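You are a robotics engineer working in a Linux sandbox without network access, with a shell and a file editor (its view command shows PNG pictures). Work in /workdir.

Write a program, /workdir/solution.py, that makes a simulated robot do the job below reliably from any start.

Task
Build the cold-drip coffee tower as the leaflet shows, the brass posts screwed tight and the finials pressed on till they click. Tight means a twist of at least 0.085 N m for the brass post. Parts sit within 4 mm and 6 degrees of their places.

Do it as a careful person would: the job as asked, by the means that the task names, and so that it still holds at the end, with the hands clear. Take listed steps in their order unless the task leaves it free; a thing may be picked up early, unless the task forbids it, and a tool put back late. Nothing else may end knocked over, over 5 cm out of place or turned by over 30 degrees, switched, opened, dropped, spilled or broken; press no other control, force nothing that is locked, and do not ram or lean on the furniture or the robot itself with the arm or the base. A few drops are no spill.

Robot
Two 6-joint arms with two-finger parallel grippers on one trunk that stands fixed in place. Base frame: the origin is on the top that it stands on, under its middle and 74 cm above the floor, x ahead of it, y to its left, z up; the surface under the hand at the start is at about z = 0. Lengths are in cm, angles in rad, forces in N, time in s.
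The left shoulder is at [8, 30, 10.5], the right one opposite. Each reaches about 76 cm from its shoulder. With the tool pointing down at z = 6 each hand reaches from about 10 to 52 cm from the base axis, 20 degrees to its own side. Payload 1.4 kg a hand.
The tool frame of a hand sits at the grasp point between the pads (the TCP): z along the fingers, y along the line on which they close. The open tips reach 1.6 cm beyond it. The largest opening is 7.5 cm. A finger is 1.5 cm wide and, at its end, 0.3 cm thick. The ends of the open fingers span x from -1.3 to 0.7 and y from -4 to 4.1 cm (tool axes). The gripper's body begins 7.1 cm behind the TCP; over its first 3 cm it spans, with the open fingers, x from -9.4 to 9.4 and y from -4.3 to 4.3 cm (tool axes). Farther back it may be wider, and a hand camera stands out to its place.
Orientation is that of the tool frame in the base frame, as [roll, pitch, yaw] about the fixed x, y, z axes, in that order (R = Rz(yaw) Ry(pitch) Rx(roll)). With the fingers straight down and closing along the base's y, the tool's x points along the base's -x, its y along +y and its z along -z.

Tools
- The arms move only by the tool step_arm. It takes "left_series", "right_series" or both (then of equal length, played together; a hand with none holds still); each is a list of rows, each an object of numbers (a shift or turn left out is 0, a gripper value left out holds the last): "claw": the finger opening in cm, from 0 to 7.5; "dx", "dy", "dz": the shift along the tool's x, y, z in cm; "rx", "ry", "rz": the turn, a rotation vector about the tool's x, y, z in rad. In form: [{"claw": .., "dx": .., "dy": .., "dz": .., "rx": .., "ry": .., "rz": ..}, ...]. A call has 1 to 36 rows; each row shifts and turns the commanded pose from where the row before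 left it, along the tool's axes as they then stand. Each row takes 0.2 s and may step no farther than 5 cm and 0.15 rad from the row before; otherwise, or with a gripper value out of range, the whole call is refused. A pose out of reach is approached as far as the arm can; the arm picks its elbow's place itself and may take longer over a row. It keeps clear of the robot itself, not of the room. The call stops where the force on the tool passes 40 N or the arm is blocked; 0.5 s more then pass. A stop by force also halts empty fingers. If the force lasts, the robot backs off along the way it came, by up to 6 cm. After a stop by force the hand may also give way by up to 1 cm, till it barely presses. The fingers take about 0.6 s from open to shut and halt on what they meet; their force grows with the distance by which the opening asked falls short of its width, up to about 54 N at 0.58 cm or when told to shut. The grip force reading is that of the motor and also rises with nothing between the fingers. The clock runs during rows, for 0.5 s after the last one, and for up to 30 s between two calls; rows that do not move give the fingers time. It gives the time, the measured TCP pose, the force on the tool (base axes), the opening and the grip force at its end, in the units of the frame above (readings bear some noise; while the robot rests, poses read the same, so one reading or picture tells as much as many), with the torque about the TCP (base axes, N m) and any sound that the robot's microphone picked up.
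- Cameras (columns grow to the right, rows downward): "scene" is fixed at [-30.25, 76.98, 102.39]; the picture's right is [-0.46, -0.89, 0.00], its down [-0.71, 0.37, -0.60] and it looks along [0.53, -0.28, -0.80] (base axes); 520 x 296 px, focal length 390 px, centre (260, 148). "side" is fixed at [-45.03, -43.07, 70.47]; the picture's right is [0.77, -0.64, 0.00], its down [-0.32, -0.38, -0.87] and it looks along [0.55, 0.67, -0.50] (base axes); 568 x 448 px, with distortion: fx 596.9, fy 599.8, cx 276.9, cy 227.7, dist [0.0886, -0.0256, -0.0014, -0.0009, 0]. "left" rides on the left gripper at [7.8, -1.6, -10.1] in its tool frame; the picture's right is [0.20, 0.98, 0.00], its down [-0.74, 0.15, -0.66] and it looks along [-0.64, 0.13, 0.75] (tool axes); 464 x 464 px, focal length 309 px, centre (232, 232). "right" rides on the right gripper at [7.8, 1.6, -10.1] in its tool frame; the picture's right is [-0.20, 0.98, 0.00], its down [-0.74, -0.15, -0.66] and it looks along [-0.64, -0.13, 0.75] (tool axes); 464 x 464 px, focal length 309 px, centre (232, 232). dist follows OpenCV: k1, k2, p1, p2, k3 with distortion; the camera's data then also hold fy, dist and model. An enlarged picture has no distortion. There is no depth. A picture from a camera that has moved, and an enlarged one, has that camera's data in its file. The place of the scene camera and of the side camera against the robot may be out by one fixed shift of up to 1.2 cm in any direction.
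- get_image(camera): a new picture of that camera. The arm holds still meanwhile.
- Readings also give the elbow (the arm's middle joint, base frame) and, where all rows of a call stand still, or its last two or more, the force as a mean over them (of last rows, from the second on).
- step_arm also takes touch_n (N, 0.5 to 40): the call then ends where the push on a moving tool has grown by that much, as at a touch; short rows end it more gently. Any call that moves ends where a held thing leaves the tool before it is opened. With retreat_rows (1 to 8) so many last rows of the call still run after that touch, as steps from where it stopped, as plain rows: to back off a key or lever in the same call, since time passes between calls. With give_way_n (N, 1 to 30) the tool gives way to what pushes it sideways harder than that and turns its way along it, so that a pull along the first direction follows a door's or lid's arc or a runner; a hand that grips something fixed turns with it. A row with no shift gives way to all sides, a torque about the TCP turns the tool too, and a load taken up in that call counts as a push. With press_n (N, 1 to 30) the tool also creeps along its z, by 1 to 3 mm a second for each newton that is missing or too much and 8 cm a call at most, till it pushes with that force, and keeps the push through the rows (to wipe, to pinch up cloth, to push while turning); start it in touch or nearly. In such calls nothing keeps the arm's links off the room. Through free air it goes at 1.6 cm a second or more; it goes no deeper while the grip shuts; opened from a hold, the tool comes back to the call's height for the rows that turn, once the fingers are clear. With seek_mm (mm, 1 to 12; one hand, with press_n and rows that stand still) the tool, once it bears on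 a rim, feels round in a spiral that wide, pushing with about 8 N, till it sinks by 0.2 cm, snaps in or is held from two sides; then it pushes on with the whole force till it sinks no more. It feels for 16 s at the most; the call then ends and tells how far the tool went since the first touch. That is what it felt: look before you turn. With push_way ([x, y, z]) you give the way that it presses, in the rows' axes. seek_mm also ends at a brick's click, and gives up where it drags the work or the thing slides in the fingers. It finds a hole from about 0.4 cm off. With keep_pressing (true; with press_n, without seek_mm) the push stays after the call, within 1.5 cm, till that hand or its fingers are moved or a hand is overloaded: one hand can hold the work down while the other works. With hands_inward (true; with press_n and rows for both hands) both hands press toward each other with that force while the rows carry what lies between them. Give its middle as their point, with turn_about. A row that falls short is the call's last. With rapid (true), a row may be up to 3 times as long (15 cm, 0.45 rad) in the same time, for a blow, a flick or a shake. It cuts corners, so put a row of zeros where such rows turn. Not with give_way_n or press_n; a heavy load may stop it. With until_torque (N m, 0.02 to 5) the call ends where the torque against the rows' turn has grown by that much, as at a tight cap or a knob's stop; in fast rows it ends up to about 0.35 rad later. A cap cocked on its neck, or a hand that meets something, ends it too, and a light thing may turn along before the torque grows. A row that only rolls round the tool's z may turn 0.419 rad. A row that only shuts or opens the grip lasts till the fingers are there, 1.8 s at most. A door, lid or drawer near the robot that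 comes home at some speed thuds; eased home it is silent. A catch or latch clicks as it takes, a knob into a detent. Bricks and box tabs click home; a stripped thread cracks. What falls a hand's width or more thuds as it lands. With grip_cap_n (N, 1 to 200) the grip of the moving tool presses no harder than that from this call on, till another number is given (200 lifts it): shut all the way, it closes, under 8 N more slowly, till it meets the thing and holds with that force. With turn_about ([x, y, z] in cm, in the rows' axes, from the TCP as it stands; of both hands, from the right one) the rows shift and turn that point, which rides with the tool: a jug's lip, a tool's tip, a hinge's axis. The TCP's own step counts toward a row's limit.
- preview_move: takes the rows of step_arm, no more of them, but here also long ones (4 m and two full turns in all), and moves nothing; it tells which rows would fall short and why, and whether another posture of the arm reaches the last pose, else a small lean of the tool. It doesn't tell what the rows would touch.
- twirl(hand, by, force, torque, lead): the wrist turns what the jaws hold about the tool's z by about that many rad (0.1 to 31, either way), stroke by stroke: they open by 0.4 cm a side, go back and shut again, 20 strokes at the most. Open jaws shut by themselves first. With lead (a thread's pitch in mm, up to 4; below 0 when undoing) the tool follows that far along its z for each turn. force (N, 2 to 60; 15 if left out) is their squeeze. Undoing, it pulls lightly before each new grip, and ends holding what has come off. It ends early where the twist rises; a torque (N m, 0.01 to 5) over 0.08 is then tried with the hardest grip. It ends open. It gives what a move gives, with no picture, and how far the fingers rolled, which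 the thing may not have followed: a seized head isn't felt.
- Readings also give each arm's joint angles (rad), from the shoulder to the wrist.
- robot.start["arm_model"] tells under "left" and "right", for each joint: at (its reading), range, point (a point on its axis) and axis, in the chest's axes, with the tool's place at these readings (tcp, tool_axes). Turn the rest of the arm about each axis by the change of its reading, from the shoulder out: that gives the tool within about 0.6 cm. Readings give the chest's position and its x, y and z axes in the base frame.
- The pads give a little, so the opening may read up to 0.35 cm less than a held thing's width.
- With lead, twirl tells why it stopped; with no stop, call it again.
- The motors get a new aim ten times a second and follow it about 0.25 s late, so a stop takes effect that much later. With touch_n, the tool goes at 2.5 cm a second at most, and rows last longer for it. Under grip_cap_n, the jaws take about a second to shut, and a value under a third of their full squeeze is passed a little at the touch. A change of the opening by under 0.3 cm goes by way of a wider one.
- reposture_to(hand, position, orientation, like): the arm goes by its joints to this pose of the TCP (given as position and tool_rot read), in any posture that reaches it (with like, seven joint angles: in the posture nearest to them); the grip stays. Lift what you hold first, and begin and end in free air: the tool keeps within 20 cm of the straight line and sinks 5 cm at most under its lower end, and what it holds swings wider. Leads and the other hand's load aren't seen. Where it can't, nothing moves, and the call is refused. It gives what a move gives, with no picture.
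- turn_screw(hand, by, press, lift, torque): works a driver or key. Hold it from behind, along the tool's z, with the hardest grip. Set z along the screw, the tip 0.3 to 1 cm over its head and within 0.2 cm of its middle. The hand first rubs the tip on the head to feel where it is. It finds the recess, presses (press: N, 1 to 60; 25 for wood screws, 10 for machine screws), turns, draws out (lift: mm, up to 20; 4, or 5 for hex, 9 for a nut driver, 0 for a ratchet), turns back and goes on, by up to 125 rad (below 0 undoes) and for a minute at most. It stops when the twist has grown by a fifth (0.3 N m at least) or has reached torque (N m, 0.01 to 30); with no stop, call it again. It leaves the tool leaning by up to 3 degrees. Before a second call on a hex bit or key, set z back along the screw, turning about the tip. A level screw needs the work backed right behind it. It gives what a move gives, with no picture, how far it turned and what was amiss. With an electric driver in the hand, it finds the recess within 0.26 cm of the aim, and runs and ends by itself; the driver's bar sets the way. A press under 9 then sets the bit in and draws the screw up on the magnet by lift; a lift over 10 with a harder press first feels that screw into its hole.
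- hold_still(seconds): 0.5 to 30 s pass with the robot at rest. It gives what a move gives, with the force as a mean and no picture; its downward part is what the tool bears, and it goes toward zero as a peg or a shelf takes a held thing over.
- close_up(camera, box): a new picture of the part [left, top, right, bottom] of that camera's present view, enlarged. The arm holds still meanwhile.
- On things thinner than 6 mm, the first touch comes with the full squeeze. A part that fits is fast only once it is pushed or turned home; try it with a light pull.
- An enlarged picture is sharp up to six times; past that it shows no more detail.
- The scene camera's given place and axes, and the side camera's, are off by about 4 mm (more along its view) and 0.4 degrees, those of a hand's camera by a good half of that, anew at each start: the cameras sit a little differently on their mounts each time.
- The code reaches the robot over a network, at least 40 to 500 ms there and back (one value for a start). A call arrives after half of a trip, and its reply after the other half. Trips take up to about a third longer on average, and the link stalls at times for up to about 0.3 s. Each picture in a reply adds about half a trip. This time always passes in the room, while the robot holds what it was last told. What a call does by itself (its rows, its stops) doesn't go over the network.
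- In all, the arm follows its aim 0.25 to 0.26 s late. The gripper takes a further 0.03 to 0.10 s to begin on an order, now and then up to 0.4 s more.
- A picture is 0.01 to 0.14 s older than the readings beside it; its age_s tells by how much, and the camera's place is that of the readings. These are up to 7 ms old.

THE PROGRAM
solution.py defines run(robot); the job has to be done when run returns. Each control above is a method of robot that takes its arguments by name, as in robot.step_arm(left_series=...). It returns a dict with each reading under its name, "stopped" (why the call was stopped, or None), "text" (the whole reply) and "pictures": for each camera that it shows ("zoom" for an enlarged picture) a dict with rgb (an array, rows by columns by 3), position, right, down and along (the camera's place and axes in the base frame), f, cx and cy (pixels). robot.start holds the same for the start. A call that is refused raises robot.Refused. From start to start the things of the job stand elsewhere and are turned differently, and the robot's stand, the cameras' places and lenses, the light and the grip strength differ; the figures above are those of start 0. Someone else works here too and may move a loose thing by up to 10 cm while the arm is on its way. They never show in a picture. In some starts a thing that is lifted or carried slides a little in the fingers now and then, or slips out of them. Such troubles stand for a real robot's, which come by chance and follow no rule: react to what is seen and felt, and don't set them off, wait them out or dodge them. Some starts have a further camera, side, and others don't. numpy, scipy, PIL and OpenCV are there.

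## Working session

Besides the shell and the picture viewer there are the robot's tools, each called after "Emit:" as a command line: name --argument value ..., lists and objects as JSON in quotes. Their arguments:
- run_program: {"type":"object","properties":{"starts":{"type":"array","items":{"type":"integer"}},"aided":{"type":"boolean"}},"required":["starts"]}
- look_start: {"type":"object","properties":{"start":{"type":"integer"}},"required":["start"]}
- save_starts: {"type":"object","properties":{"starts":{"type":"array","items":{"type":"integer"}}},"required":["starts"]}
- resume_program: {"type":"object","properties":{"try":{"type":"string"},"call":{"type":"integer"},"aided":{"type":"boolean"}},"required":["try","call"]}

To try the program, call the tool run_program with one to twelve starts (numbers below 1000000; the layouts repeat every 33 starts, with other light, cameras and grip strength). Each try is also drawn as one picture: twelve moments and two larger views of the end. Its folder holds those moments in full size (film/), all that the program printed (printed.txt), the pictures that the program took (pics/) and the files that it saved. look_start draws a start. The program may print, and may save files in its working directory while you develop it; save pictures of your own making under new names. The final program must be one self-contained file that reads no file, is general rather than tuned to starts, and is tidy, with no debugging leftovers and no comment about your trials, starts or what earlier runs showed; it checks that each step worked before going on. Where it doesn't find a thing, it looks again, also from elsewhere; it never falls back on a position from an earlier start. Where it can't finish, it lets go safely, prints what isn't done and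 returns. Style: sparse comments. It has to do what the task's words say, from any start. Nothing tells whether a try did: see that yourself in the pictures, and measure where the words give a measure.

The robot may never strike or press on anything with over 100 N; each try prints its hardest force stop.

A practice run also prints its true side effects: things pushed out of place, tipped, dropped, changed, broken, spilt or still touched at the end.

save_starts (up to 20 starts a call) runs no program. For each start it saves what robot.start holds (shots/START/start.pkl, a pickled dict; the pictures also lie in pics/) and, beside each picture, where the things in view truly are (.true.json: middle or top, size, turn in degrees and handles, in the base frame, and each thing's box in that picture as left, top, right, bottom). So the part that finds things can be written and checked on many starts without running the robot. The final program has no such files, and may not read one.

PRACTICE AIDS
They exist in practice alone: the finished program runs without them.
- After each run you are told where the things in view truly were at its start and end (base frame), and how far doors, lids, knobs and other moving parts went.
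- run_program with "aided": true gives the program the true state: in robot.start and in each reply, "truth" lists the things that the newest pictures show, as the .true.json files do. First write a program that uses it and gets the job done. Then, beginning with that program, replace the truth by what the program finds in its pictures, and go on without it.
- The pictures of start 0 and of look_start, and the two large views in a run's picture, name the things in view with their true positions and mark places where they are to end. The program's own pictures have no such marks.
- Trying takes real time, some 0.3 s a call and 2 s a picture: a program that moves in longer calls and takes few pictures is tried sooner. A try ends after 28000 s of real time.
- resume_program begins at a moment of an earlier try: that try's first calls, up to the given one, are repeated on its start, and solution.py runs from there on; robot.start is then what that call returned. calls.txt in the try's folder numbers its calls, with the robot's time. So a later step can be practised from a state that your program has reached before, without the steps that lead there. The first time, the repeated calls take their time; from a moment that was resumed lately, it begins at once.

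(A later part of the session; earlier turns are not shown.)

Emit:
run_program --starts '[0,1,3,4]' --aided true

```text
start 0: the program ran to its end; ended at 584 s after 325 calls; force stops 0; side effects: none; picture: runs/017_start0/film.png
truly, at the start (base frame, cm): tall glass beaker middle [45.0, 17.7, 3.7], turned -52.0 degrees; beaker collar middle [9.2, 7.0, 0.9], turned -1.0 degrees; narrow coffee glass middle [24.2, -3.6, 3.3], turned 74.0 degrees; stemmed steel filter middle [36.9, -0.5, 1.9], turned -89.0 degrees; steel drip spreader middle [26.6, 19.1, 0.9], turned -132.0 degrees; wide water glass middle [34.6, 8.7, 3.6], turned -28.0 degrees; wooden water lid middle [20.7, 29.1, 0.9], turned 51.0 degrees; brass drip valve middle [13.1, 60.9, 5.8], turned -75.0 degrees; round deck middle [36.1, 60.1, 1.9], turned -111.0 degrees; round deck middle [42.1, 76.0, 1.9], turned -111.0 degrees; black post middle [14.9, 43.3, 6.3], turned -75.0 degrees; black post middle [13.5, 48.6, 6.3], turned -75.0 degrees; black post middle [12.1, 53.9, 6.3], turned -75.0 degrees; brass post middle [20.3, 44.8, 6.7], turned -75.0 degrees; brass finial middle [35.5, 25.3, 1.1], turned -102.0 degrees; brass post middle [18.9, 50.1, 6.7], turned -75.0 degrees
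truly, at the end (base frame, cm): tall glass beaker middle [45.0, 17.7, 3.7], turned -52.0 degrees; beaker collar middle [9.2, 7.0, 0.9], turned -1.0 degrees; narrow coffee glass middle [24.2, -3.6, 3.3], turned 74.0 degrees; stemmed steel filter middle [36.9, -0.5, 1.9], turned -89.0 degrees; steel drip spreader middle [26.6, 19.1, 0.9], turned -132.0 degrees; wide water glass middle [34.6, 8.7, 3.6], turned -28.0 degrees; wooden water lid middle [20.7, 29.1, 0.9], turned 51.0 degrees; brass drip valve middle [13.0, 60.9, 5.8], turned -75.0 degrees; round deck middle [36.1, 60.1, 1.9], turned -111.0 degrees; round deck middle [42.1, 76.0, 1.9], turned -111.0 degrees; black post middle [14.9, 43.3, 6.3], turned -75.0 degrees; black post middle [13.5, 48.6, 6.3], turned -75.0 degrees; black post middle [12.1, 53.9, 6.3], turned -75.0 degrees; brass post middle [42.2, 37.4, 8.6], turned 63.0 degrees; brass finial middle [35.5, 25.3, 1.1], turned -102.0 degrees; brass post middle [18.9, 50.1, 6.7], turned -75.0 degrees
Stopped: the brass does not sit in its place
steps 0 calls 325 pics 108 cpu 49

start 1: the program ran to its end; ended at 442 s after 256 calls; force stops 0; side effects: none; picture: runs/017_start1/film.png
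truly, at the start (base frame, cm): tall glass beaker middle [50.5, 21.7, 3.7], turned -16.0 degrees; beaker collar middle [22.2, -13.9, 0.9], turned -6.0 degrees; narrow coffee glass middle [56.7, 0.0, 3.3], turned 110.0 degrees; stemmed steel filter middle [21.0, 4.4, 1.9], turned -23.0 degrees; steel drip spreader middle [47.9, -22.6, 0.9], turned 9.0 degrees; wide water glass middle [10.4, 1.0, 3.6], turned -130.0 degrees; wooden water lid middle [42.9, 1.1, 0.9], turned 125.0 degrees; brass drip valve middle [29.4, 50.7, 5.8], turned -91.0 degrees; round deck middle [44.1, 37.7, 1.9], turned -94.0 degrees; round deck middle [45.1, 54.7, 1.9], turned -94.0 degrees; black post middle [26.2, 33.3, 6.3], turned -91.0 degrees; black post middle [26.3, 38.8, 6.3], turned -91.0 degrees; black post middle [26.5, 44.3, 6.3], turned -91.0 degrees; brass post middle [31.8, 33.2, 6.7], turned -91.0 degrees; brass post middle [31.9, 38.7, 6.7], turned -91.0 degrees; brass finial middle [15.0, 19.3, 1.1], turned 8.0 degrees
truly, at the end (base frame, cm): tall glass beaker middle [50.5, 21.7, 3.7], turned -16.0 degrees; beaker collar middle [22.2, -13.9, 0.9], turned -6.0 degrees; narrow coffee glass middle [56.7, 0.0, 3.3], turned 110.0 degrees; stemmed steel filter middle [21.0, 4.4, 1.9], turned -23.0 degrees; steel drip spreader middle [47.9, -22.6, 0.9], turned 9.0 degrees; wide water glass middle [10.4, 1.0, 3.6], turned -130.0 degrees; wooden water lid middle [42.9, 1.1, 0.9], turned 125.0 degrees; brass drip valve middle [29.4, 50.7, 5.8], turned -91.0 degrees; round deck middle [44.1, 37.7, 1.9], turned -94.0 degrees; round deck middle [45.1, 54.7, 1.9], turned -94.0 degrees; black post middle [26.2, 33.3, 6.3], turned -91.0 degrees; black post middle [26.3, 38.8,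 6.3], turned -91.0 degrees; black post middle [26.5, 44.3, 6.3], turned -91.0 degrees; brass post middle [16.3, 54.8, 5.9], turned 53.0 degrees; brass post middle [31.9, 38.7, 6.7], turned -91.0 degrees; brass finial middle [15.0, 19.3, 1.1], turned 8.0 degrees
Stopped: the brass does not sit in its place
steps 0 calls 256 pics 93 cpu 58

start 3: the program ran to its end; ended at 314 s after 211 calls; force stops 0; side effects: none; picture: runs/017_start3/film.png
truly, at the start (base frame, cm): tall glass beaker middle [53.6, -12.3, 3.7], turned -70.0 degrees; beaker collar middle [19.0, -22.8, 0.9], turned 169.0 degrees; narrow coffee glass middle [9.6, -48.2, 3.3], turned 134.0 degrees; stemmed steel filter middle [54.4, -37.8, 1.9], turned 161.0 degrees; steel drip spreader middle [28.4, -35.0, 0.9], turned 175.0 degrees; wide water glass middle [52.1, -23.0, 3.6], turned 141.0 degrees; wooden water lid middle [22.9, -47.7, 0.9], turned 89.0 degrees; brass drip valve middle [26.9, 20.3, 5.8], turned -97.0 degrees; round deck middle [43.4, 7.2, 1.9], turned -92.0 degrees; round deck middle [44.0, 24.2, 1.9], turned -92.0 degrees; black post middle [22.1, 3.3, 6.3], turned -97.0 degrees; black post middle [22.7, 8.7, 6.3], turned -97.0 degrees; black post middle [23.3, 14.2, 6.3], turned -97.0 degrees; brass post middle [27.6, 2.6, 6.7], turned -97.0 degrees; brass finial middle [18.9, -15.1, 1.1], turned 30.0 degrees; brass post middle [28.3, 8.1, 6.7], turned -97.0 degrees
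truly, at the end (base frame, cm): tall glass beaker middle [53.6, -12.3, 3.7], turned -70.0 degrees; beaker collar middle [19.0, -22.8, 0.9], turned 169.0 degrees; narrow coffee glass middle [9.6, -48.2, 3.3], turned 134.0 degrees; stemmed steel filter middle [54.4, -37.8, 1.9], turned 161.0 degrees; steel drip spreader middle [28.4, -35.0, 0.9], turned 175.0 degrees; wide water glass middle [52.1, -23.0, 3.6], turned 141.0 degrees; wooden water lid middle [22.9, -47.7, 0.9], turned 89.0 degrees; brass drip valve middle [26.9, 20.3, 5.8], turned -97.0 degrees; round deck middle [43.4, 7.2, 1.9], turned -92.0 degrees; round deck middle [44.0, 24.2, 1.9], turned -92.0 degrees; black post middle [22.1, 3.3, 6.3], turned -97.0 degrees; black post middle [22.7, 8.7, 6.3], turned -97.0 degrees; black post middle [23.3, 14.2, 6.3], turned -97.0 degrees; brass post middle [35.3, -45.7, 5.9], turned 116.0 degrees; brass finial middle [18.9, -15.1, 1.1], turned 30.0 degrees; brass post middle [28.3, 8.1, 6.7], turned -97.0 degrees
Stopped: the brass has to be taken in another way
steps 0 calls 211 pics 83 cpu 52

start 4: the program ran to its end; ended at 814 s after 424 calls; force stops 0; side effects: dt low1 is still touched; picture: runs/017_start4/film.png
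truly, at the start (base frame, cm): tall glass beaker middle [7.8, -11.4, 3.7], turned 8.0 degrees; beaker collar middle [13.1, 1.7, 0.9], turned 120.0 degrees; narrow coffee glass middle [51.4, -9.1, 3.3], turned 139.0 degrees; stemmed steel filter middle [37.1, -15.7, 1.9], turned 81.0 degrees; steel drip spreader middle [19.1, -41.8, 0.9], turned 136.0 degrees; wide water glass middle [47.7, -31.7, 3.6], turned -148.0 degrees; wooden water lid middle [45.0, -22.1, 0.9], turned 173.0 degrees; brass drip valve middle [21.8, 27.7, 5.8], turned -97.0 degrees; round deck middle [38.7, 17.6, 1.9], turned -107.0 degrees; round deck middle [43.6, 33.9, 1.9], turned -107.0 degrees; black post middle [17.0, 10.6, 6.3], turned -97.0 degrees; black post middle [17.7, 16.0, 6.3], turned -97.0 degrees; black post middle [18.3, 21.5, 6.3], turned -97.0 degrees; brass post middle [22.6, 9.9, 6.7], turned -97.0 degrees; brass post middle [23.2, 15.4, 6.7], turned -97.0 degrees; brass finial middle [22.0, 4.0, 1.1], turned -73.0 degrees
truly, at the end (base frame, cm): tall glass beaker middle [7.8, -11.4, 3.7], turned 8.0 degrees; beaker collar middle [13.1, 1.7, 0.9], turned 120.0 degrees; narrow coffee glass middle [51.4, -9.1, 3.3], turned 139.0 degrees; stemmed steel filter middle [37.1, -15.7, 1.9], turned 81.0 degrees; steel drip spreader middle [19.1, -41.8, 0.9], turned 136.0 degrees; wide water glass middle [47.7, -31.7, 3.6], turned -148.0 degrees; wooden water lid middle [45.0, -22.1, 0.9], turned 173.0 degrees; brass drip valve middle [21.8, 27.6, 5.8], turned -97.0 degrees; round deck middle [38.7, 17.6, 1.9], turned -107.0 degrees; round deck middle [43.6, 33.9, 1.9], turned -107.0 degrees; black post middle [17.0, 10.6, 6.3], turned -97.0 degrees; black post middle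 [17.7, 16.0, 6.3], turned -97.0 degrees; black post middle [18.3, 21.5, 6.3], turned -97.0 degrees; brass post middle [22.6, 9.9, 6.7], turned -97.0 degrees; brass post middle [41.7, -3.4, 15.5], turned -69.0 degrees; brass finial middle [22.0, 4.0, 1.1], turned -73.0 degrees
Stopped: the brass does not go in
steps 0 calls 424 pics 132 cpu 66
```

```bash
cd /workdir; cut -c1-260 runs/017_start0/log.txt | head -110
```

```text
   1 t2 step l n4 claw 7.5  [38.78, 29.77, 20.22] F [1.5, 0.1, 0.9] Tz 0.03 w 7.5 0.0  left joints allow a turn about the tool's z of: [2.094, -2.094]
   2 t3 step r n4 claw 7.5  [38.81, -29.63, 19.93] F [1.8, -0.1, 0.7] Tz 0.02 w 7.52 0.0  right joints allow a turn about the tool's z of: [2.094, -2.094]
   8 look scene f930 cpu4.7 REJECTED MISSING wide spreader filter
   9 look left f309 cpu0.7 baseL:0.89/46 beakeL:0.77/100 finiaL:0.79/100 finiaL:0.86/100 MISSING wide spreader filter
   10 look right f309 cpu0.0 REJECTED MISSING wide spreader filter
 > peek    70
   11 t14 step l n9   [19.47, 14.48, 12.96] F [0.9, -1.2, 2.7] Tz -0.04 w 7.5 0.1  left joints allow a turn about the tool's z of: [3.491, -0.873]
   12 look left f309 cpu1.0 baseL:0.80/67 lidL:0.71/36 beakeL:0.65/100 finiaL:0.87/100 finiaL:0.80/100 MISSING wide
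 > peek    70
   13 t19 step r n15   [35.19, -15.65, 16.53] F [-2.3, -1.2, -1.8] Tz -0.05 w 7.52 0.1  right joints allow a turn about the tool's z of: [3.491, -0.698]
   14 look right f309 cpu0.9 baseL:0.90/98 deckL:0.87/43 collaL:0.73/70 lidL:0.82/35 beakeL:0.81/94 narroL:0.68/75 spreaL:0.80/100 filteL:0.83/100 finiaL:0.76/100 brassL:0.89/30 
 > peek    70
   15 t23 step l n10   [23.9, 35.46, 19.35] F [-0.6, -0.1, -2.3] Tz 0.06 w 7.5 0.0  left joints allow a turn about the tool's z of: [3.316, -1.222]
   16 look left f309 cpu0.3 baseL:0.82/56 deckL:0.86/100 deckL:0.83/100 finiaL:0.86/100 brassL:0.69/100 brassL:0.71/80 brassL:0.75/77 blackL:0.78/100 blackL:0.77/62 blackL:0.76/57 valveL:0.77/100 
 > peek    70
   17 t27 step r n9   [16.6, 2.25, 18.12] F [2.0, 3.1, 1.2] Tz 0.06 w 7.52 0.0  right joints allow a turn about the tool's z of: [2.618, -1.571]
   18 look right f309 cpu0.3 baseL:0.89/54 deckL:0.85/26 deckL:0.81/11 collaL:0.87/79 lidL:0.84/100 wideL:0.79/44 spreaL:0.79/100 finiaL:0.92/100 finiaL:0.80/100 brassL:0.81/100 brassL:0.64/100 brassL:0.83/76 blackL:0.74/100 blackL:0.68/74 blackL:0.80/70 valve
SURVEY 18 t 26.7 pics 12 cpu 10 Part(base [36.41 37.06 -0.01] tilt 0.1) Part(deck [36.   60.28  1.41] tilt 0.0) Part(deck [41.97 76.26  1.39] tilt 0.1) Part(collar [ 9.03  6.77 -0.02] tilt 0.2) Part(lid [20.48 29.16 -0.01] tilt 0.2) Part(beaker [45.07 17.57  0
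STEP 0 brass call 18 t 26.7 cpu 10
 > plan  Place(brass [41.91 37.08  2.71]) 
 < plan [Station(left brass h39 lean22 cost0.2 at [20.15 44.9   0.79]) .. Station(left brass h12 lean22 cost0.5 at [41.91 37.08  2.71])]  cpu1.3
 > take Station(left brass h39 lean22 cost0.2 at [20.15 44.9   0.79])
   19 t30 step l n5 claw 4.1  [19.88, 44.49, 17.34] F [0.6, 0.1, 1.2] Tz 0.04 w 4.11 0.1  left joints allow a turn about the tool's z of: [2.094, -2.443]
   20 look left f309 cpu0.4 baseB:0.84/51 deckL:0.85/82 deckL:0.88/64 finiaL:0.85/100 brassL:0.64/96 brassL:0.65/100 brassL:0.64/100 blackL:0.75/47 blackL:0.69/86 blackL:0.77/79 valveL:0.82/77 
   21 t34 step l n8   [19.99, 44.63, 9.04] F [0.0, 1.3, 1.6] Tz -0.01 w 4.11 0.0  left joints allow a turn about the tool's z of: [2.094, -2.443]
   22 t35 step l n1 claw 0.0 {'grip_cap_n': 200} [20.05, 44.57, 9.02] F [1.3, 0.8, 1.8] Tz -0.02 w 1.61 54.2  left joints allow a turn about the tool's z of: [2.094, -2.443]
   23 t37 step l n7   [20.13, 44.42, 17.33] F [0.3, -0.7, -2.8] Tz -0.05 w 1.61 54.3  left joints allow a turn about the tool's z of: [2.094, -2.443]
 > set_down Station(left brass h12 lean22 cost0.5 at [41.88 37.06  2.72])
   24 t39 step l n8   [41.48, 36.96, 17.5] F [-2.9, -0.5, -3.2] Tz -0.08 w 1.61 53.8  left joints allow a turn about the tool's z of: [2.094, -2.094]
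   25 look left f309 cpu0.2 baseB:0.96/20 deckL:0.72/13 finiaL:0.82/100 brassH:0.82/72 
      held est-true [ 0.21  0.1  -0.06] tilt est 2.2 true 1 true [41.8, 37.2, 15.3]
   26 t42 step l n5   [41.14, 36.62, 13.48] F [3.4, 1.4, 0.8] Tz -0.03 w 1.6 53.8  left joints allow a turn about the tool's z of: [2.094, -2.094]
 > line_up Station(left brass h12 lean24 cost0.5 at [41.92 37.    2.72]) 1.27 [0. 0.]
   27 t43 step l n5   [41.19, 36.64, 12.09] F [0.7, 0.2, 0.7] Tz -0.03 w 1.6 53.9  left joints allow a turn about the tool's z of: [2.094, -2.094]
   28 look left f772 cpu0.2 baseB:0.68/24 brassH:0.78/29 
      held est-true [ 0.15  0.12 -0.22] tilt est 0.1 true 2 true [41.7, 36.8, 10.0]
   29 t45 step l n2   [41.19, 36.82, 12.26] F [-2.7, -0.9, -2.9] Tz 0.06 w 1.6 54.0  left joints allow a turn about the tool's z of: [2.094, -2.094]
   30 look left f772 cpu0.2 baseB:0.70/24 brassH:0.80/30 
      held est-true [ 0.2   0.1  -0.18] tilt est 0.0 true 2 true [41.6, 36.9, 10.1]
 < line_up None off [-0.04 -0.02  1.28] tilt 0.0 cpu0.5
 > lower Station(left brass h12 lean24 cost0.5 at [41.84 37.02  2.74]) 0 [0. 0.]
   31 t48 step l n6   [40.99, 36.78, 11.52] F [-3.1, -1.8, 13.4] Tz 0.0 w 1.6 54.1  left joints allow a turn about the tool's z of: [2.094, -2.094]
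 < lower False off [-0.23 -0.07  0.57] tilt 0.1 cpu0.0
 > wiggle Station(left brass h12 lean24 cost0.5 at [41.84 37.02  2.74]) [0. 0.]
   32 t54 step l n28   [41.36, 36.78, 11.23] F [-3.3, -0.3, -2.1] Tz -0.05 w 1.6 54.1  left joints allow a turn about the tool's z of: [2.094, -2.094]
 < wiggle None off [0.21 0.02 0.31] tilt 0.6 cpu0.0
 > lower Station(left brass h12 lean24 cost0.5 at [41.84 37.02  2.74]) 0 [0. 0.]
   33 t56 step l n4   [41.3, 36.9, 10.9] F [0.4, -0.1, 1.6] Tz -0.03 w 1.6 54.3  left joints allow a turn about the tool's z of: [2.094, -2.094]
 < lower True off [0.15 0.01 0.  ] tilt 0.4 cpu0.0
   34 t57 step l n1 claw 3.3  [41.29, 36.9, 10.9] F [-0.4, -0.9, 0.9] Tz -0.04 w 3.32 0.0  left joints allow a turn about the tool's z of: [2.094, -2.094]
   35 t59 step l n6   [41.65, 36.83, 17.89] F [-3.9, 0.2, -2.7] Tz 0.02 w 3.32 0.0  left joints allow a turn about the tool's z of: [2.094, -2.094]
 > confirm left Part(brass [41.85 37.02  2.74] tilt 0.2) Place(brass [41.84 37.02  2.74])
   36 look left f309 cpu0.2 baseB:0.97/15 deckL:0.78/10 finiaL:0.84/100 brassB:0.75/88 
 > peek  [[42.14 37.14  7.9 ]] [1.] 40
   37 t63 step l n15   [38.53, 41.96, 14.41] F [-2.6, -1.1, -1.6] Tz 0.05 w 3.32 0.0  left joints allow a turn about the tool's z of: [3.142, -1.047]
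   38 look left f309 cpu0.2 baseB:0.85/38 deckL:0.80/73 deckL:0.82/58 finiaL:0.80/81 brassB:0.64/75 
 > peek  [[41.97 37.05  8.17]] [1.] 40
   39 t65 step l n4   [33.61, 40.25, 14.8] F [2.1, 0.7, 2.1] Tz 0.02 w 3.32 0.0  left joints allow a turn about the tool's z of: [2.967, -1.222]
   40 look left f309 cpu0.3 baseB:0.80/36 deckL:0.83/74 deckL:0.85/73 finiaL:0.86/41 brassB:0.71/88 brassL:0.87/14 brassL:0.77/21 
## the brass does not sit in its place; trying again
 > plan  Place(brass [41.88 36.98  2.74]) 
 < plan [Station(left brass h1 lean22 cost0.6 at [42.01 37.06  2.3 ]) .. Station(left brass h12 lean22 cost0.5 at [41.88 36.98  2.74])]  cpu0.6
 > take Station(left brass h1 lean22 cost0.6 at [42.01 37.06  2.3 ])
   41 t70 step l n14 claw 3.3  [41.82, 36.9, 17.16] F [4.2, 0.1, 1.7] Tz 0.04 w 3.32 0.0  left joints allow a turn about the tool's z of: [1.92, -2.269]
   42 look left f309 cpu0.2 baseB:0.96/16 finiaL:0.83/100 finiaL:0.80/100 brassL:0.71/88 
   43 t73 step l n7   [41.68, 36.9, 10.54] F [3.4, 2.2, 1.3] Tz 0.06 w 3.32 0.2  left joints allow a turn about the tool's z of: [1.92, -2.269]
   44 t74 step l n1 claw 0.0 {'grip_cap_n': 200} [41.72, 36.94, 10.51] F [-5.2, -1.4, -0.1] Tz 0.08 w 1.6 53.9  left joints allow a turn about the tool's z of: [1.92, -2.269]
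   45 t76 step l n6   [41.82, 36.83, 17.36] F [-5.0, -1.4, -4.2] Tz 0.0 w 1.6 54.1  left joints allow a turn about the tool's z of: [1.92, -2.269]
 > set_down Station(left brass h0 lean22 cost0.5 at [41.86 36.97  2.74])
   46 t77 step l n1   [41.78, 36.92, 17.75] F [-3.8, -1.0, -3.7] Tz 0.02 w 1.6 53.5  left joints allow a turn about the tool's z of: [1.92, -2.269]
   47 look left f309 cpu0.3 baseB:0.96/19 finiaL:0.83/100 finiaL:0.71/100 brassH:0.79/64 beakeL:0.21/5 
      held est-true [ 0.1   0.06 -0.41] tilt est 1.3 true 0 true [42.0, 36.9, 15.9]
   48 t79 step l n5   [41.45, 36.99, 13.56] F [3.8, 1.3, 1.2] Tz 0.02 w 1.6 53.7  left joints allow a turn about the tool's z of: [1.92, -2.269]
 > line_up Station(left brass h0 lean21 cost0.5 at [41.87 36.97  2.74]) 1.27 [0. 0.]
   49 t81 step l n5   [41.47, 37.08, 12.21] F [2.5, 0.3, 1.2] Tz 0.02 w 1.6 54.1  left joints allow a turn about the tool's z of: [1.92, -2.269]
   50 look left f772 cpu0.2 baseB:0.74/21 finiaL:0.86/32 brassH:0.74/29 
      held est-true [ 0.12  0.04 -0.43] tilt est 0.1 true 2 true [41.7, 37.0, 10.3]
   51 t83 step l n2   [41.52, 37.07, 12.21] F [-1.6, -0.8, -3.8] Tz 0.04 w 1.6 53.7  left joints allow a turn about the tool's z of: [1.92, -2.269]
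   52 look left f772 cpu0.3 baseB:0.77/20 finiaL:0.91/33 brassH:0.75/29 
      held est-true [ 0.06  0.05 -0.39] tilt est 0.2 true 1 true [41.8, 37.0, 10.3]
 < line_up None off [0.03 0.07 1.26] tilt 0.2 cpu0.6
 > lower Station(left brass h0 lean21 cost0.5 at [41.85 37.    2.75]) 0 [0. 0.]
   53 t85 step l n6   [41.3, 36.97, 11.32] F [1.6, -0.1, 8.3] Tz 0.02 w 1.6 53.5  left joints allow a turn about the tool's z of: [1.92, -2.269]
   54 t87 step l n5   [41.28, 36.93, 11.23] F [-1.5, -1.0, 13.1] Tz -0.01 w 1.6 53.7  left joints allow a turn about the tool's z of: [1.92, -2.269]
 < lower False off [-0.27  0.    0.35] tilt 0.2 cpu0.0
 > wiggle Station(left brass h0 lean21 cost0.5 at [41.85 37.    2.75]) [0. 0.]
   55 t94 step l n28   [41.53, 36.93, 11.28] F [-4.4, -0.6, 6.3] Tz -0.07 w 1.6 54.0  left joints allow a turn about the tool's z of: [1.92, -2.269]
 < wiggle None off [0.06 0.1  0.42] tilt 0.6 cpu0.0
 > lower Station(left brass h0 lean21 cost0.5 at [41.85 37.    2.75]) 0 [0. 0.]
   56 t95 step l n5   [41.49, 36.96, 11.23] F [-1.8, -0.8, 12.6] Tz -0.02 w 1.6 54.0  left joints allow a turn about the tool's z of: [1.92, -2.269]
 < lower False off [0.1  0.01 0.4 ] tilt 0.8 cpu0.0
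 > line_up Station(left brass h0 lean21 cost0.5 at [41.85 37.    2.75]) 1.27 [0. 0.]
   57 t97 step l n4   [41.54, 36.98, 12.18] F [-4.6, -2.0, -3.7] Tz -0.01 w 1.6 54.0  left joints allow a turn about the tool's z of: [1.92, -2.269]
   58 look left f772 cpu0.2 baseB:0.77/20 finiaL:0.87/32 brassH:0.80/28 
      held est-true [ 0.13  0.03 -0.14] tilt est 2.6 true 2 true [41.8, 37.0, 10.3]
   59 t98 step l n2   [41.18, 37.09, 11.82] F [4.9, 0.8, -0.3] Tz 0.04 w 1.6 54.0  left joints allow a turn about the tool's z of: [1.92, -2.269]
   60 look left f772 cpu0.4 baseB:0.76/19 finiaL:0.87/34 brassH:0.78/28 
      held est-true [ 0.1   0.   -0.11] tilt est 0.6 true 1 true [41.6, 37.1, 9.9]
   61 t100 step l n2   [41.25, 36.83, 11.84] F [4.1, 1.8, -0.1] Tz 0.05 w 1.6 53.9  left joints allow a turn about the tool's z of: [1.92, -2.269]
   62 look left f772 cpu0.2 baseB:0.75/20 finiaL:0.89/36 brassH:0.76/28 
      held est-true [ 0.1  -0.01 -0.11] tilt est 0.5 true 1 true [41.6, 37.0, 9.9]
   63 t102 step l n2   [41.3, 36.81, 11.97] F [2.5, 0.3, -1.2] Tz -0.03 w 1.6 54.4  left joints allow a turn about the tool's z of: [1.92, -2.269]
   64 look left f772 cpu0.2 baseB:0.77/20 finiaL:0.86/40 brassH:0.79/28 
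      held est-true [ 0.16  0.03 -0.19] tilt est 0.1 true 1 true [41.6, 36.9, 10.1]
 < line_up None off [-0.1  -0.09  1.25] tilt 0.1 cpu1.1
 > lower Station(left brass h0 lean21 cost0.5 at [41.85 37.01  2.76]) 0 [0. 0.]
   65 t105 step l n6   [41.06, 36.93, 11.21] F [-0.4, -0.4, 13.0] Tz 0.03 w 1.6 54.0  left joints allow a turn about the tool's z of: [1.92, -2.269]
 < lower False off [-0.31 -0.13  0.54] tilt 0.3 cpu0.0
 > wiggle Station(left brass h0 lean21 cost0.5 at [41.85 37.01  2.76]) [0. 0.]
   66 t111 step l n29   [41.4, 36.93, 11.18] F [-0.9, 0.8, 1.1] Tz -0.04 w 1.6 53.7  left joints allow a turn about the tool's z of: [1.92, -2.269]
```

```bash
cd /workdir; cat my/m.py; cd runs/017_start0/views; python ../../../my/m.py /workdir/my/a.png 3 640 0020.jpg 0025.jpg 0028.jpg 0036.jpg 0038.jpg 0040.jpg
```

```text
import sys,glob,cv2,numpy as np
# usage: m.py out cols size files...
out,cols,size=sys.argv[1],int(sys.argv[2]),int(sys.argv[3]);fs=sys.argv[4:]
rows=(len(fs)+cols-1)//cols
ims=[]
for f in fs:
    im=cv2.imread(f);s=size/im.shape[1]
    im=cv2.resize(im,None,fx=s,fy=s,interpolation=cv2.INTER_AREA if s<1 else cv2.INTER_CUBIC)
    cv2.putText(im,f.split('/')[-1][:-4],(3,14),0,0.5,(0,255,255),1);ims.append(im)
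h=max(i.shape[0] for i in ims)
M=np.zeros((rows*h,cols*size,3),np.uint8)
for j,im in enumerate(ims): M[j//cols*h:j//cols*h+im.shape[0],j%cols*size:j%cols*size+im.shape[1]]=im[:,:size]
cv2.imwrite(out,M)
```

View /workdir/my/a.png

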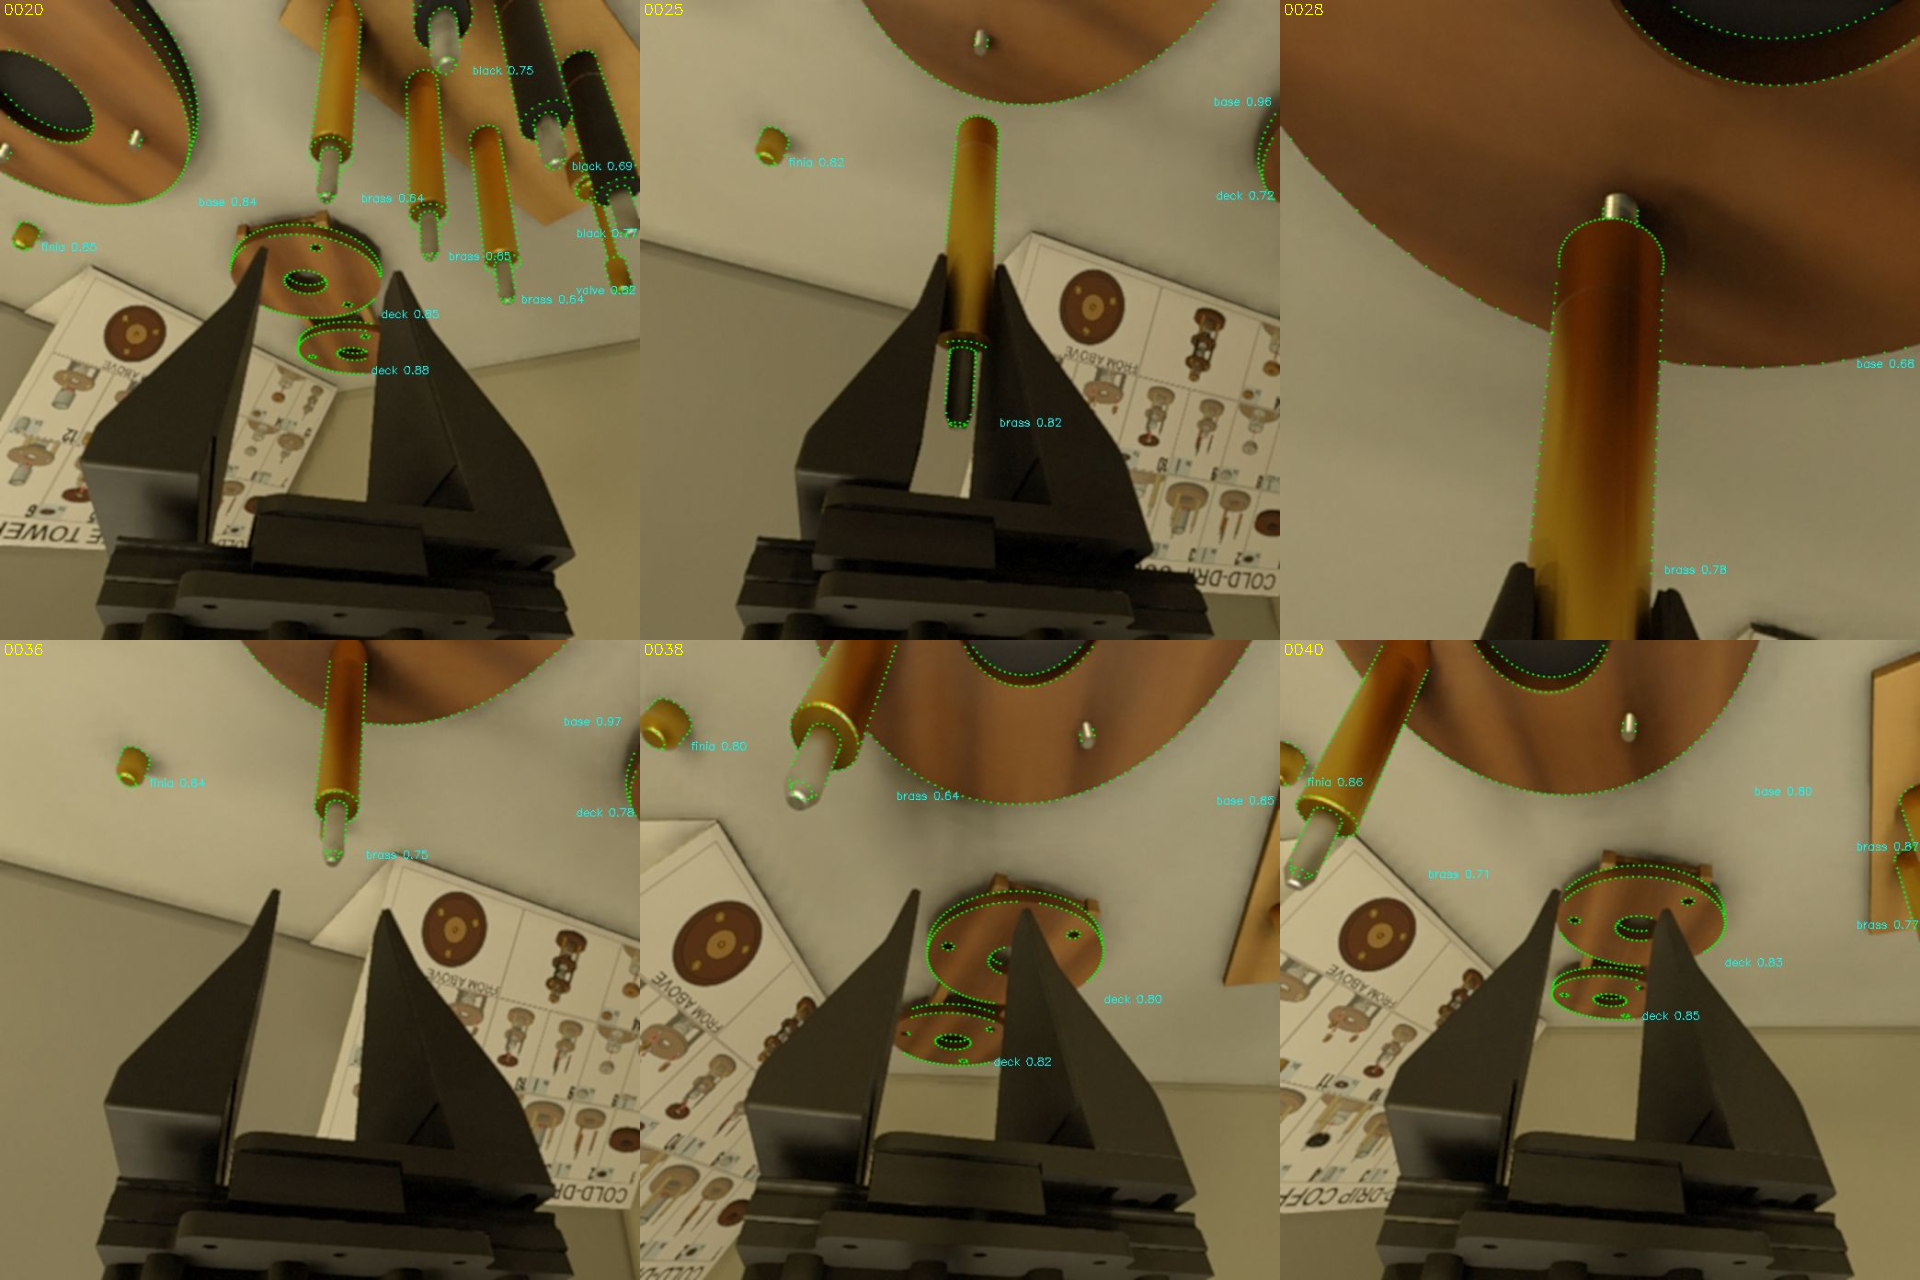

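```bash
cd /workdir; ls runs/017_start0/pics | head -50 | tr '\n' ' '; cat dev/geo.json | head -50; grep -n "look" runs/017_start4/log.txt | cut -c1-150 | sed -n 1,40p
```

```text
000_left.json 000_left.png 000_right.json 000_right.png 000_scene.json 000_scene.png 000_side.json 000_side.png 003_zoom.json 003_zoom.png 004_zoom.json 004_zoom.png 005_zoom.json 005_zoom.png 006_zoom.json 006_zoom.png 007_zoom.json 007_zoom.png 008_zoom.json 008_zoom.png 010_left.json 010_left.png 011_right.json 011_right.png 014_left.json 014_left.png 017_right.json 017_right.png 019_left.json 019_left.png 022_right.json 022_right.png 024_left.json 024_left.png 031_left.json 031_left.png 034_zoom.json 034_zoom.png 037_zoom.json 037_zoom.png 044_left.json 044_left.png 047_left.json 047_left.png 049_left.json 049_left.png 052_left.json 052_left.png 058_left.json 058_left.png {"baseR": 8.574, "baseH": 2.364, "rubH": 1.272, "pockR": 2.921, "bolt": 5.503, "studR": 0.267, "studH": 3.505, "deckR": 6.989, "deckH": 0.986, "deckBore": 2.006, "deckHole": 0.469, "postR": 0.834, "brassH": 9.552, "blackH": 8.809, "tipR": 0.401, "tipTaper": 0.428, "tipR2": 0.23, "vFlR": 0.891, "vFl0": 1.713, "vFl1": 2.151, "vStem": 0.26, "vKnob0": 7.507, "vKnobR": 0.486, "vTap": 0.418, "vR2": 0.302, "finR": 0.889, "finH": 1.553, "finR2": 0.508, "bkR": 2.802, "bkBore": 2.549, "nR": 2.397, "nBore": 2.147, "nFoot": 1.536, "nFootR": 1.72, "wR": 2.902, "wBore": 2.65, "wFoot": 1.763, "wFootR": 1.696, "colR": 2.761, "colBore": 1.196, "colPlug": 0.678, "colPlugR": 2.4, "sprR": 2.371, "sprBore": 0.274, "sprPlug": 0.724, "sprPlugR": 1.986, "lidR": 2.861, "lidBore": 0.711, "lidPlug": 0.672, "lidPlugR": 2.458, "filR": 2.011, "filH": 0.287, "filStem": 0.326, "filKnob0": 2.614, "filKnobR": 0.541}3:   8 look scene f1125 cpu4.4 REJECTED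 MISSING base deck narrow finial finial
4:   9 look left f309 cpu0.1 REJECTED MISSING base deck narrow finial finial
5:   10 look right f309 cpu0.5 lidL:0.88/100 wideL:0.83/100 MISSING base deck narrow finial finial
8:   12 look left f309 cpu0.9 deckL:0.77/70 finiaL:0.87/65 brassL:0.64/100 brassL:0.71/90 brassL:0.77/43 blackL:0.68/85 blackL:0.62/96 blackL:0.73/77 
11:   14 look right f309 cpu1.3 deckL:0.86/75 deckL:0.89/89 collaL:0.75/100 filteL:0.87/58 brassL:0.74/85 brassL:0.62/88 brassL:0.68/87 blackL:0.89/34
14:   16 look left f309 cpu0.6 baseL:0.80/47 deckL:0.82/93 deckL:0.83/94 brassL:0.62/54 brassL:0.55/66 brassL:0.61/83 MISSING narrow
17:   18 look right f309 cpu0.8 baseL:0.84/76 deckL:0.88/40 deckL:0.91/76 collaL:0.77/100 beakeL:0.86/11 finiaL:0.89/100 brassL:0.72/100 brassL:0.70/1
20:   20 look right f309 cpu0.8 baseL:0.86/100 deckL:0.88/100 deckL:0.92/100 collaL:0.69/54 filteL:0.74/19 finiaL:0.89/28 brassL:0.66/28 blackL:0.82/1
23:   22 look right f309 cpu0.6 baseL:0.86/95 deckL:0.89/100 deckL:0.91/100 collaL:0.65/46 brassL:0.73/66 brassL:0.77/13 blackL:0.85/100 blackL:0.80/1
26:   24 look left f309 cpu0.6 baseL:0.83/87 deckL:0.82/98 collaL:0.73/75 lidL:0.72/100 beakeL:0.83/22 wideL:0.57/24 filteL:0.72/71 brassL:0.63/100 br
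29:   26 look left f309 cpu0.9 baseL:0.81/94 deckL:0.86/77 collaL:0.67/100 lidL:0.71/98 beakeL:0.79/31 wideL:0.70/79 spreaL:0.64/28 filteL:0.70/85 bra
32:   28 look right f309 cpu0.4 baseL:0.86/100 deckL:0.88/87 deckL:0.90/90 collaL:0.72/87 narroL:0.69/32 finiaL:0.90/100 brassL:0.74/46 brassL:0.71/80
35:   30 look right f309 cpu0.2 baseL:0.82/82 deckL:0.89/15 deckL:0.93/48 lidL:0.80/28 narroL:0.67/60 filteL:0.80/35 
42:   32 look left f309 cpu0.3 baseB:0.81/95 deckL:0.79/73 deckL:0.82/91 lidL:0.69/57 narroL:0.70/97 filteL:0.84/19 brassL:0.63/93 brassL:0.69/90 bras
49:   38 look left f309 cpu0.3 baseB:0.94/17 lidL:0.65/100 narroL:0.66/51 wideL:0.73/100 filteL:0.73/72 brassH:0.73/69 
54:   41 look left f772 cpu0.2 baseB:0.53/24 narroL:0.68/17 brassH:0.73/30 
57:   43 look left f776 cpu0.2 baseB:0.56/25 narroL:0.69/21 brassH:0.73/30 
60:   45 look left f772 cpu0.3 baseB:0.56/24 narroL:0.69/18 brassH:0.74/30 
63:   47 look left f772 cpu0.2 baseB:0.54/24 narroL:0.66/17 brassH:0.72/30 
78:   53 look left f309 cpu0.2 baseB:0.97/13 lidL:0.65/100 narroL:0.60/82 wideL:0.73/100 filteL:0.74/62 brassB:0.73/89 
81:   55 look left f309 cpu0.3 baseB:0.79/59 deckL:0.83/72 deckL:0.84/100 narroL:0.59/86 brassL:0.54/23 brassB:0.69/90 
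84:   57 look left f309 cpu0.5 baseB:0.85/83 deckL:0.91/21 collaL:0.72/74 lidL:0.70/83 beakeL:0.74/51 narroL:0.53/40 wideL:0.74/60 filteL:0.71/14 fini
91:   60 look right f309 cpu0.2 baseB:0.96/12 deckL:0.91/77 deckL:0.90/78 narroL:0.72/100 brassL:0.81/86 
97:   65 look right f309 cpu0.3 baseB:0.63/16 deckL:0.88/20 narroL:0.67/100 brassH:0.74/71 
102:   68 look right f772 cpu0.3 baseB:0.44/16 narroL:0.55/17 brassH:0.86/29 
105:   70 look right f772 cpu0.3 baseB:0.44/15 narroL:0.53/17 brassH:0.81/29 
119:   75 look right f772 cpu0.3 baseB:0.44/14 narroL:0.57/17 brassH:0.87/29 
133:   80 look right f772 cpu0.3 baseB:0.49/15 narroL:0.57/16 brassH:0.83/29 
136:   82 look right f776 cpu0.2 baseB:0.49/14 narroL:0.55/16 brassH:0.83/29 
150:   87 look right f776 cpu0.3 baseB:0.51/14 narroL:0.54/16 brassH:0.85/29 
153:   89 look right f772 cpu0.3 baseB:0.76/14 narroL:0.56/17 brassH:0.86/29 
167:   94 look right f772 cpu0.3 baseB:0.74/15 narroL:0.57/17 brassH:0.84/29 
170:   96 look right f776 cpu0.3 baseB:0.86/14 narroL:0.56/16 brassH:0.88/30 
173:   98 look right f772 cpu0.3 baseB:0.85/14 narroL:0.55/17 brassH:0.88/29 
187:   103 look right f772 cpu0.3 baseB:0.77/14 narroL:0.56/17 brassH:0.83/29 
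190:   105 look right f772 cpu0.3 baseB:0.89/13 narroL:0.58/18 brassH:0.85/29 
193:   107 look right f772 cpu0.4 baseB:0.85/14 narroL:0.59/17 brassH:0.84/30 
196:   109 look right f772 cpu0.3 baseB:0.86/14 narroL:0.57/17 brassH:0.85/30 
212:   115 look right f309 cpu0.5 baseB:0.88/18 deckL:0.89/100 deckL:0.86/100 narroL:0.80/52 brassH:0.77/72 finiaL:0.07/62 
217:   118 look right f772 cpu0.4 baseB:0.59/25 deckL:0.82/6 brassH:0.84/29 
```

```bash
cd /workdir; cat > my/crop.py <<'EOF'
import sys,cv2,numpy as np
# crop.py out cols size file:x0,y0,x1,y1 ...
out,cols,size=sys.argv[1],int(sys.argv[2]),int(sys.argv[3]);ims=[]
for a in sys.argv[4:]:
    f,b=a.split(':');x0,y0,x1,y1=map(int,b.split(','));im=cv2.imread(f)[y0:y1,x0:x1];s=size/max(im.shape[:2])
    im=cv2.resize(im,None,fx=s,fy=s,interpolation=cv2.INTER_CUBIC);im=(255*(im/255.)**0.7).astype(np.uint8)
    M=np.zeros((size,size,3),np.uint8);M[:im.shape[0],:im.shape[1]]=im[:size,:size];cv2.putText(M,f.split('/')[-1][:-4],(3,14),0,0.5,(0,255,255),1);ims.append(M)
ims+=[ims[0]*0]*(-len(ims)%cols)
cv2.imwrite(out,np.vstack([np.hstack(ims[i:i+cols]) for i in range(0,len(ims),cols)]))
EOF
P=runs/017_start0/pics; python my/crop.py my/a.png 3 600 $P/047_left.png:80,10,200,130 $P/031_left.png:175,215,285,325 $P/034_zoom.png:160,100,320,260 $P/034_zoom.png:220,0,464,120 $P/031_left.png:205,10,305,130 $P/047_left.png:250,0,400,120
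```

```text
(no output)
```

View /workdir/my/a.png

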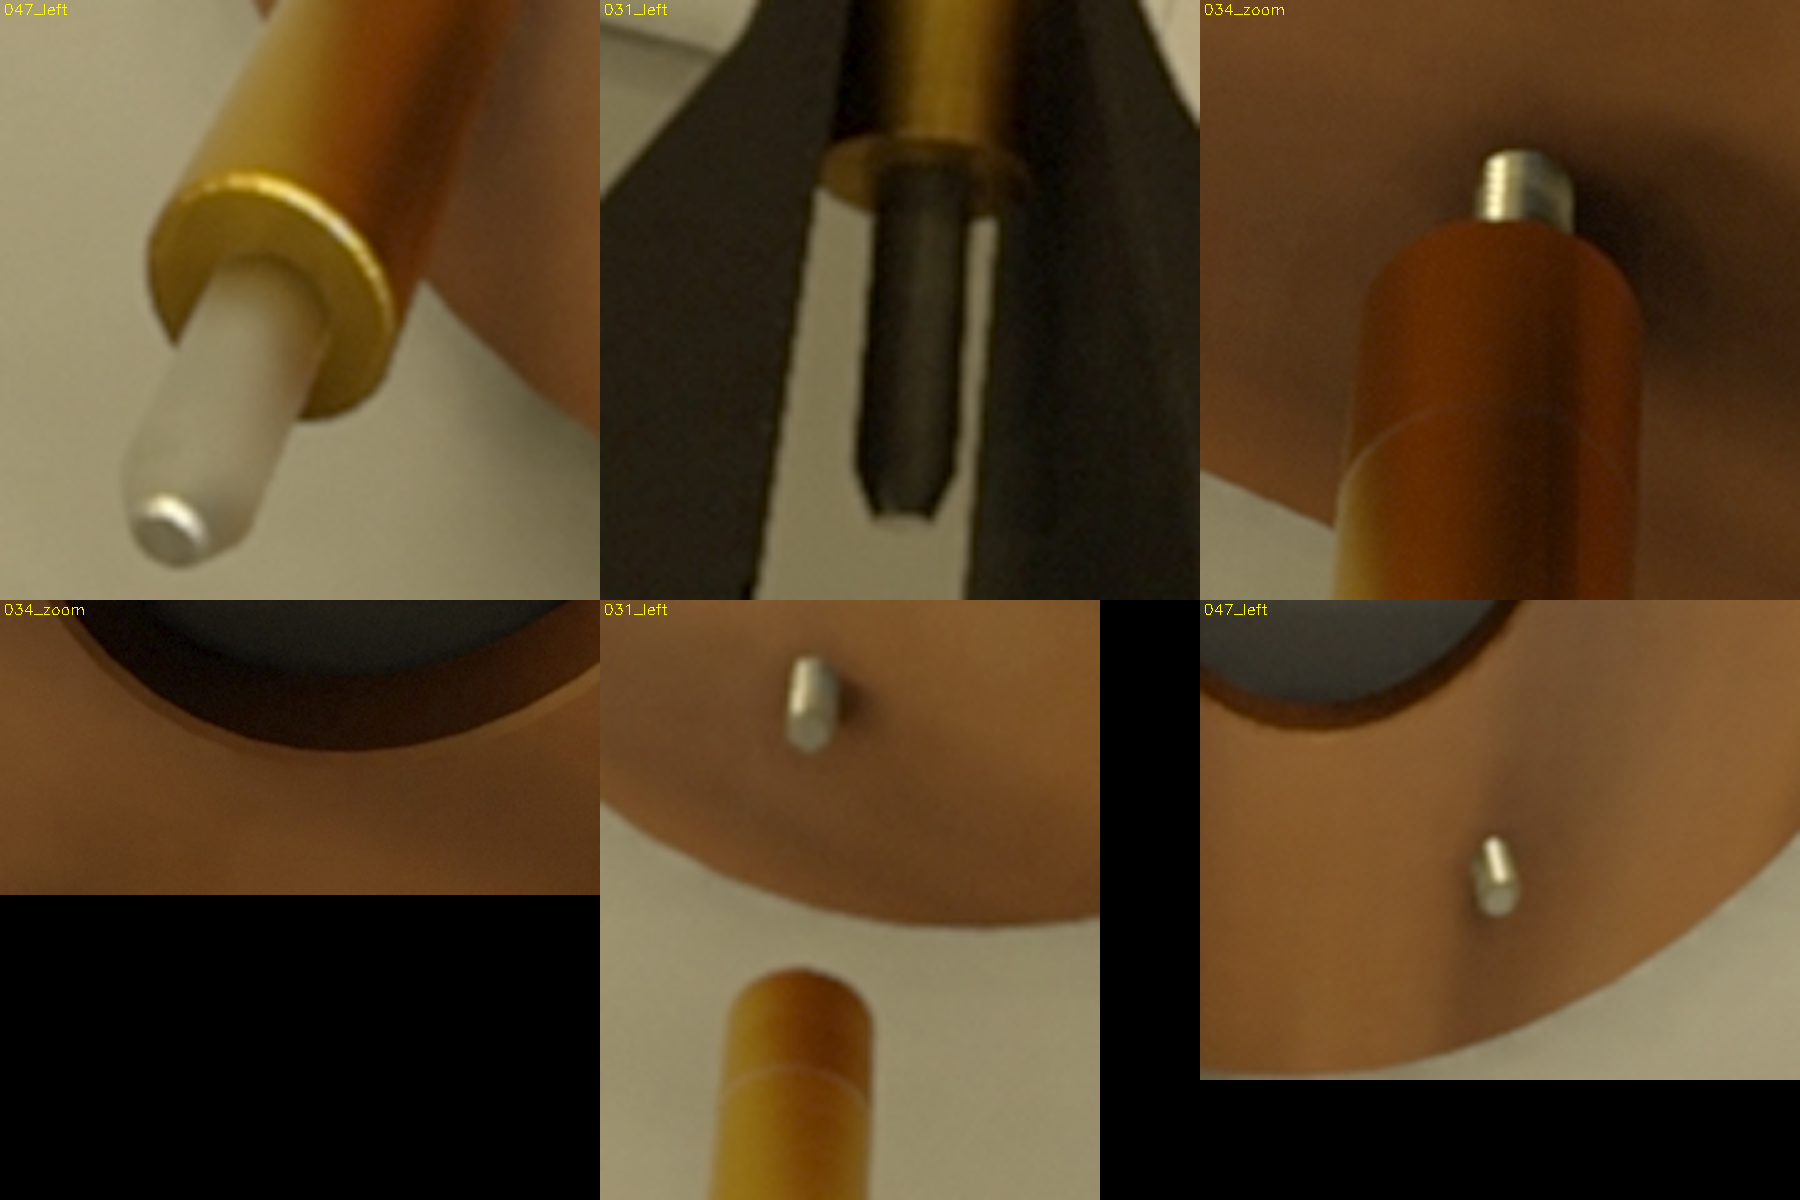

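```bash
cd /workdir; head -50 runs/017_start0/calls.txt | cut -c1-150; ls runs/017_start0; cat runs/017_start0/pics/031_left.json; cat start0/pics/000_scene.true.json 2>/dev/null | head -c 1500; ls start0/pics shots/0/pics
```

```text
1 1.6 s step_arm
2 3.1 s step_arm
3 3.3 s close_up
4 3.8 s close_up
5 4.1 s close_up
6 4.4 s close_up
7 4.8 s close_up
8 5.1 s close_up
9 10.2 s get_image
10 11.3 s get_image
11 14.1 s step_arm
12 14.3 s get_image
13 19.3 s step_arm
14 19.5 s get_image
15 23.4 s step_arm
16 23.6 s get_image
17 26.7 s step_arm
18 26.9 s get_image
19 30.4 s step_arm
20 30.7 s get_image
21 33.7 s step_arm
22 34.8 s step_arm
23 36.9 s step_arm
24 39.3 s step_arm
25 39.6 s get_image
26 41.7 s step_arm
27 43.4 s step_arm
28 43.7 s close_up
29 45.1 s step_arm
30 45.4 s close_up
31 47.6 s step_arm
32 54.0 s step_arm
33 55.6 s step_arm
34 56.7 s step_arm
35 58.7 s step_arm
36 58.9 s get_image
37 63.0 s step_arm
38 63.3 s get_image
39 65.2 s step_arm
40 65.4 s get_image
41 70.1 s step_arm
42 70.3 s get_image
43 72.7 s step_arm
44 73.9 s step_arm
45 75.8 s step_arm
46 76.8 s step_arm
47 77.0 s get_image
48 79.2 s step_arm
49 81.0 s step_arm
50 81.2 s close_up
calls.txt
ck00.pkl
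film
film.png
log.txt
pics
printed.txt
solution.py
views
{"position": [30.93, 33.55, 24.02], "right": [-0.3629, 0.9278, -0.0863], "down": [0.4072, 0.2412, 0.8809], "along": [0.8381, 0.2845, -0.4654], "f": 309.4, "cx": 232.0, "cy": 232.0, "age_s": 0.037}shots/0/pics:
000_left.json
000_left.png
000_left.true.json
000_right.json
000_right.png
000_right.true.json
000_scene.json
000_scene.png
000_scene.true.json
000_side.json
000_side.png
000_side.true.json

start0/pics:
000_left.json
000_left.png
000_right.json
000_right.png
000_scene.json
000_scene.png
000_side.json
000_side.png
```

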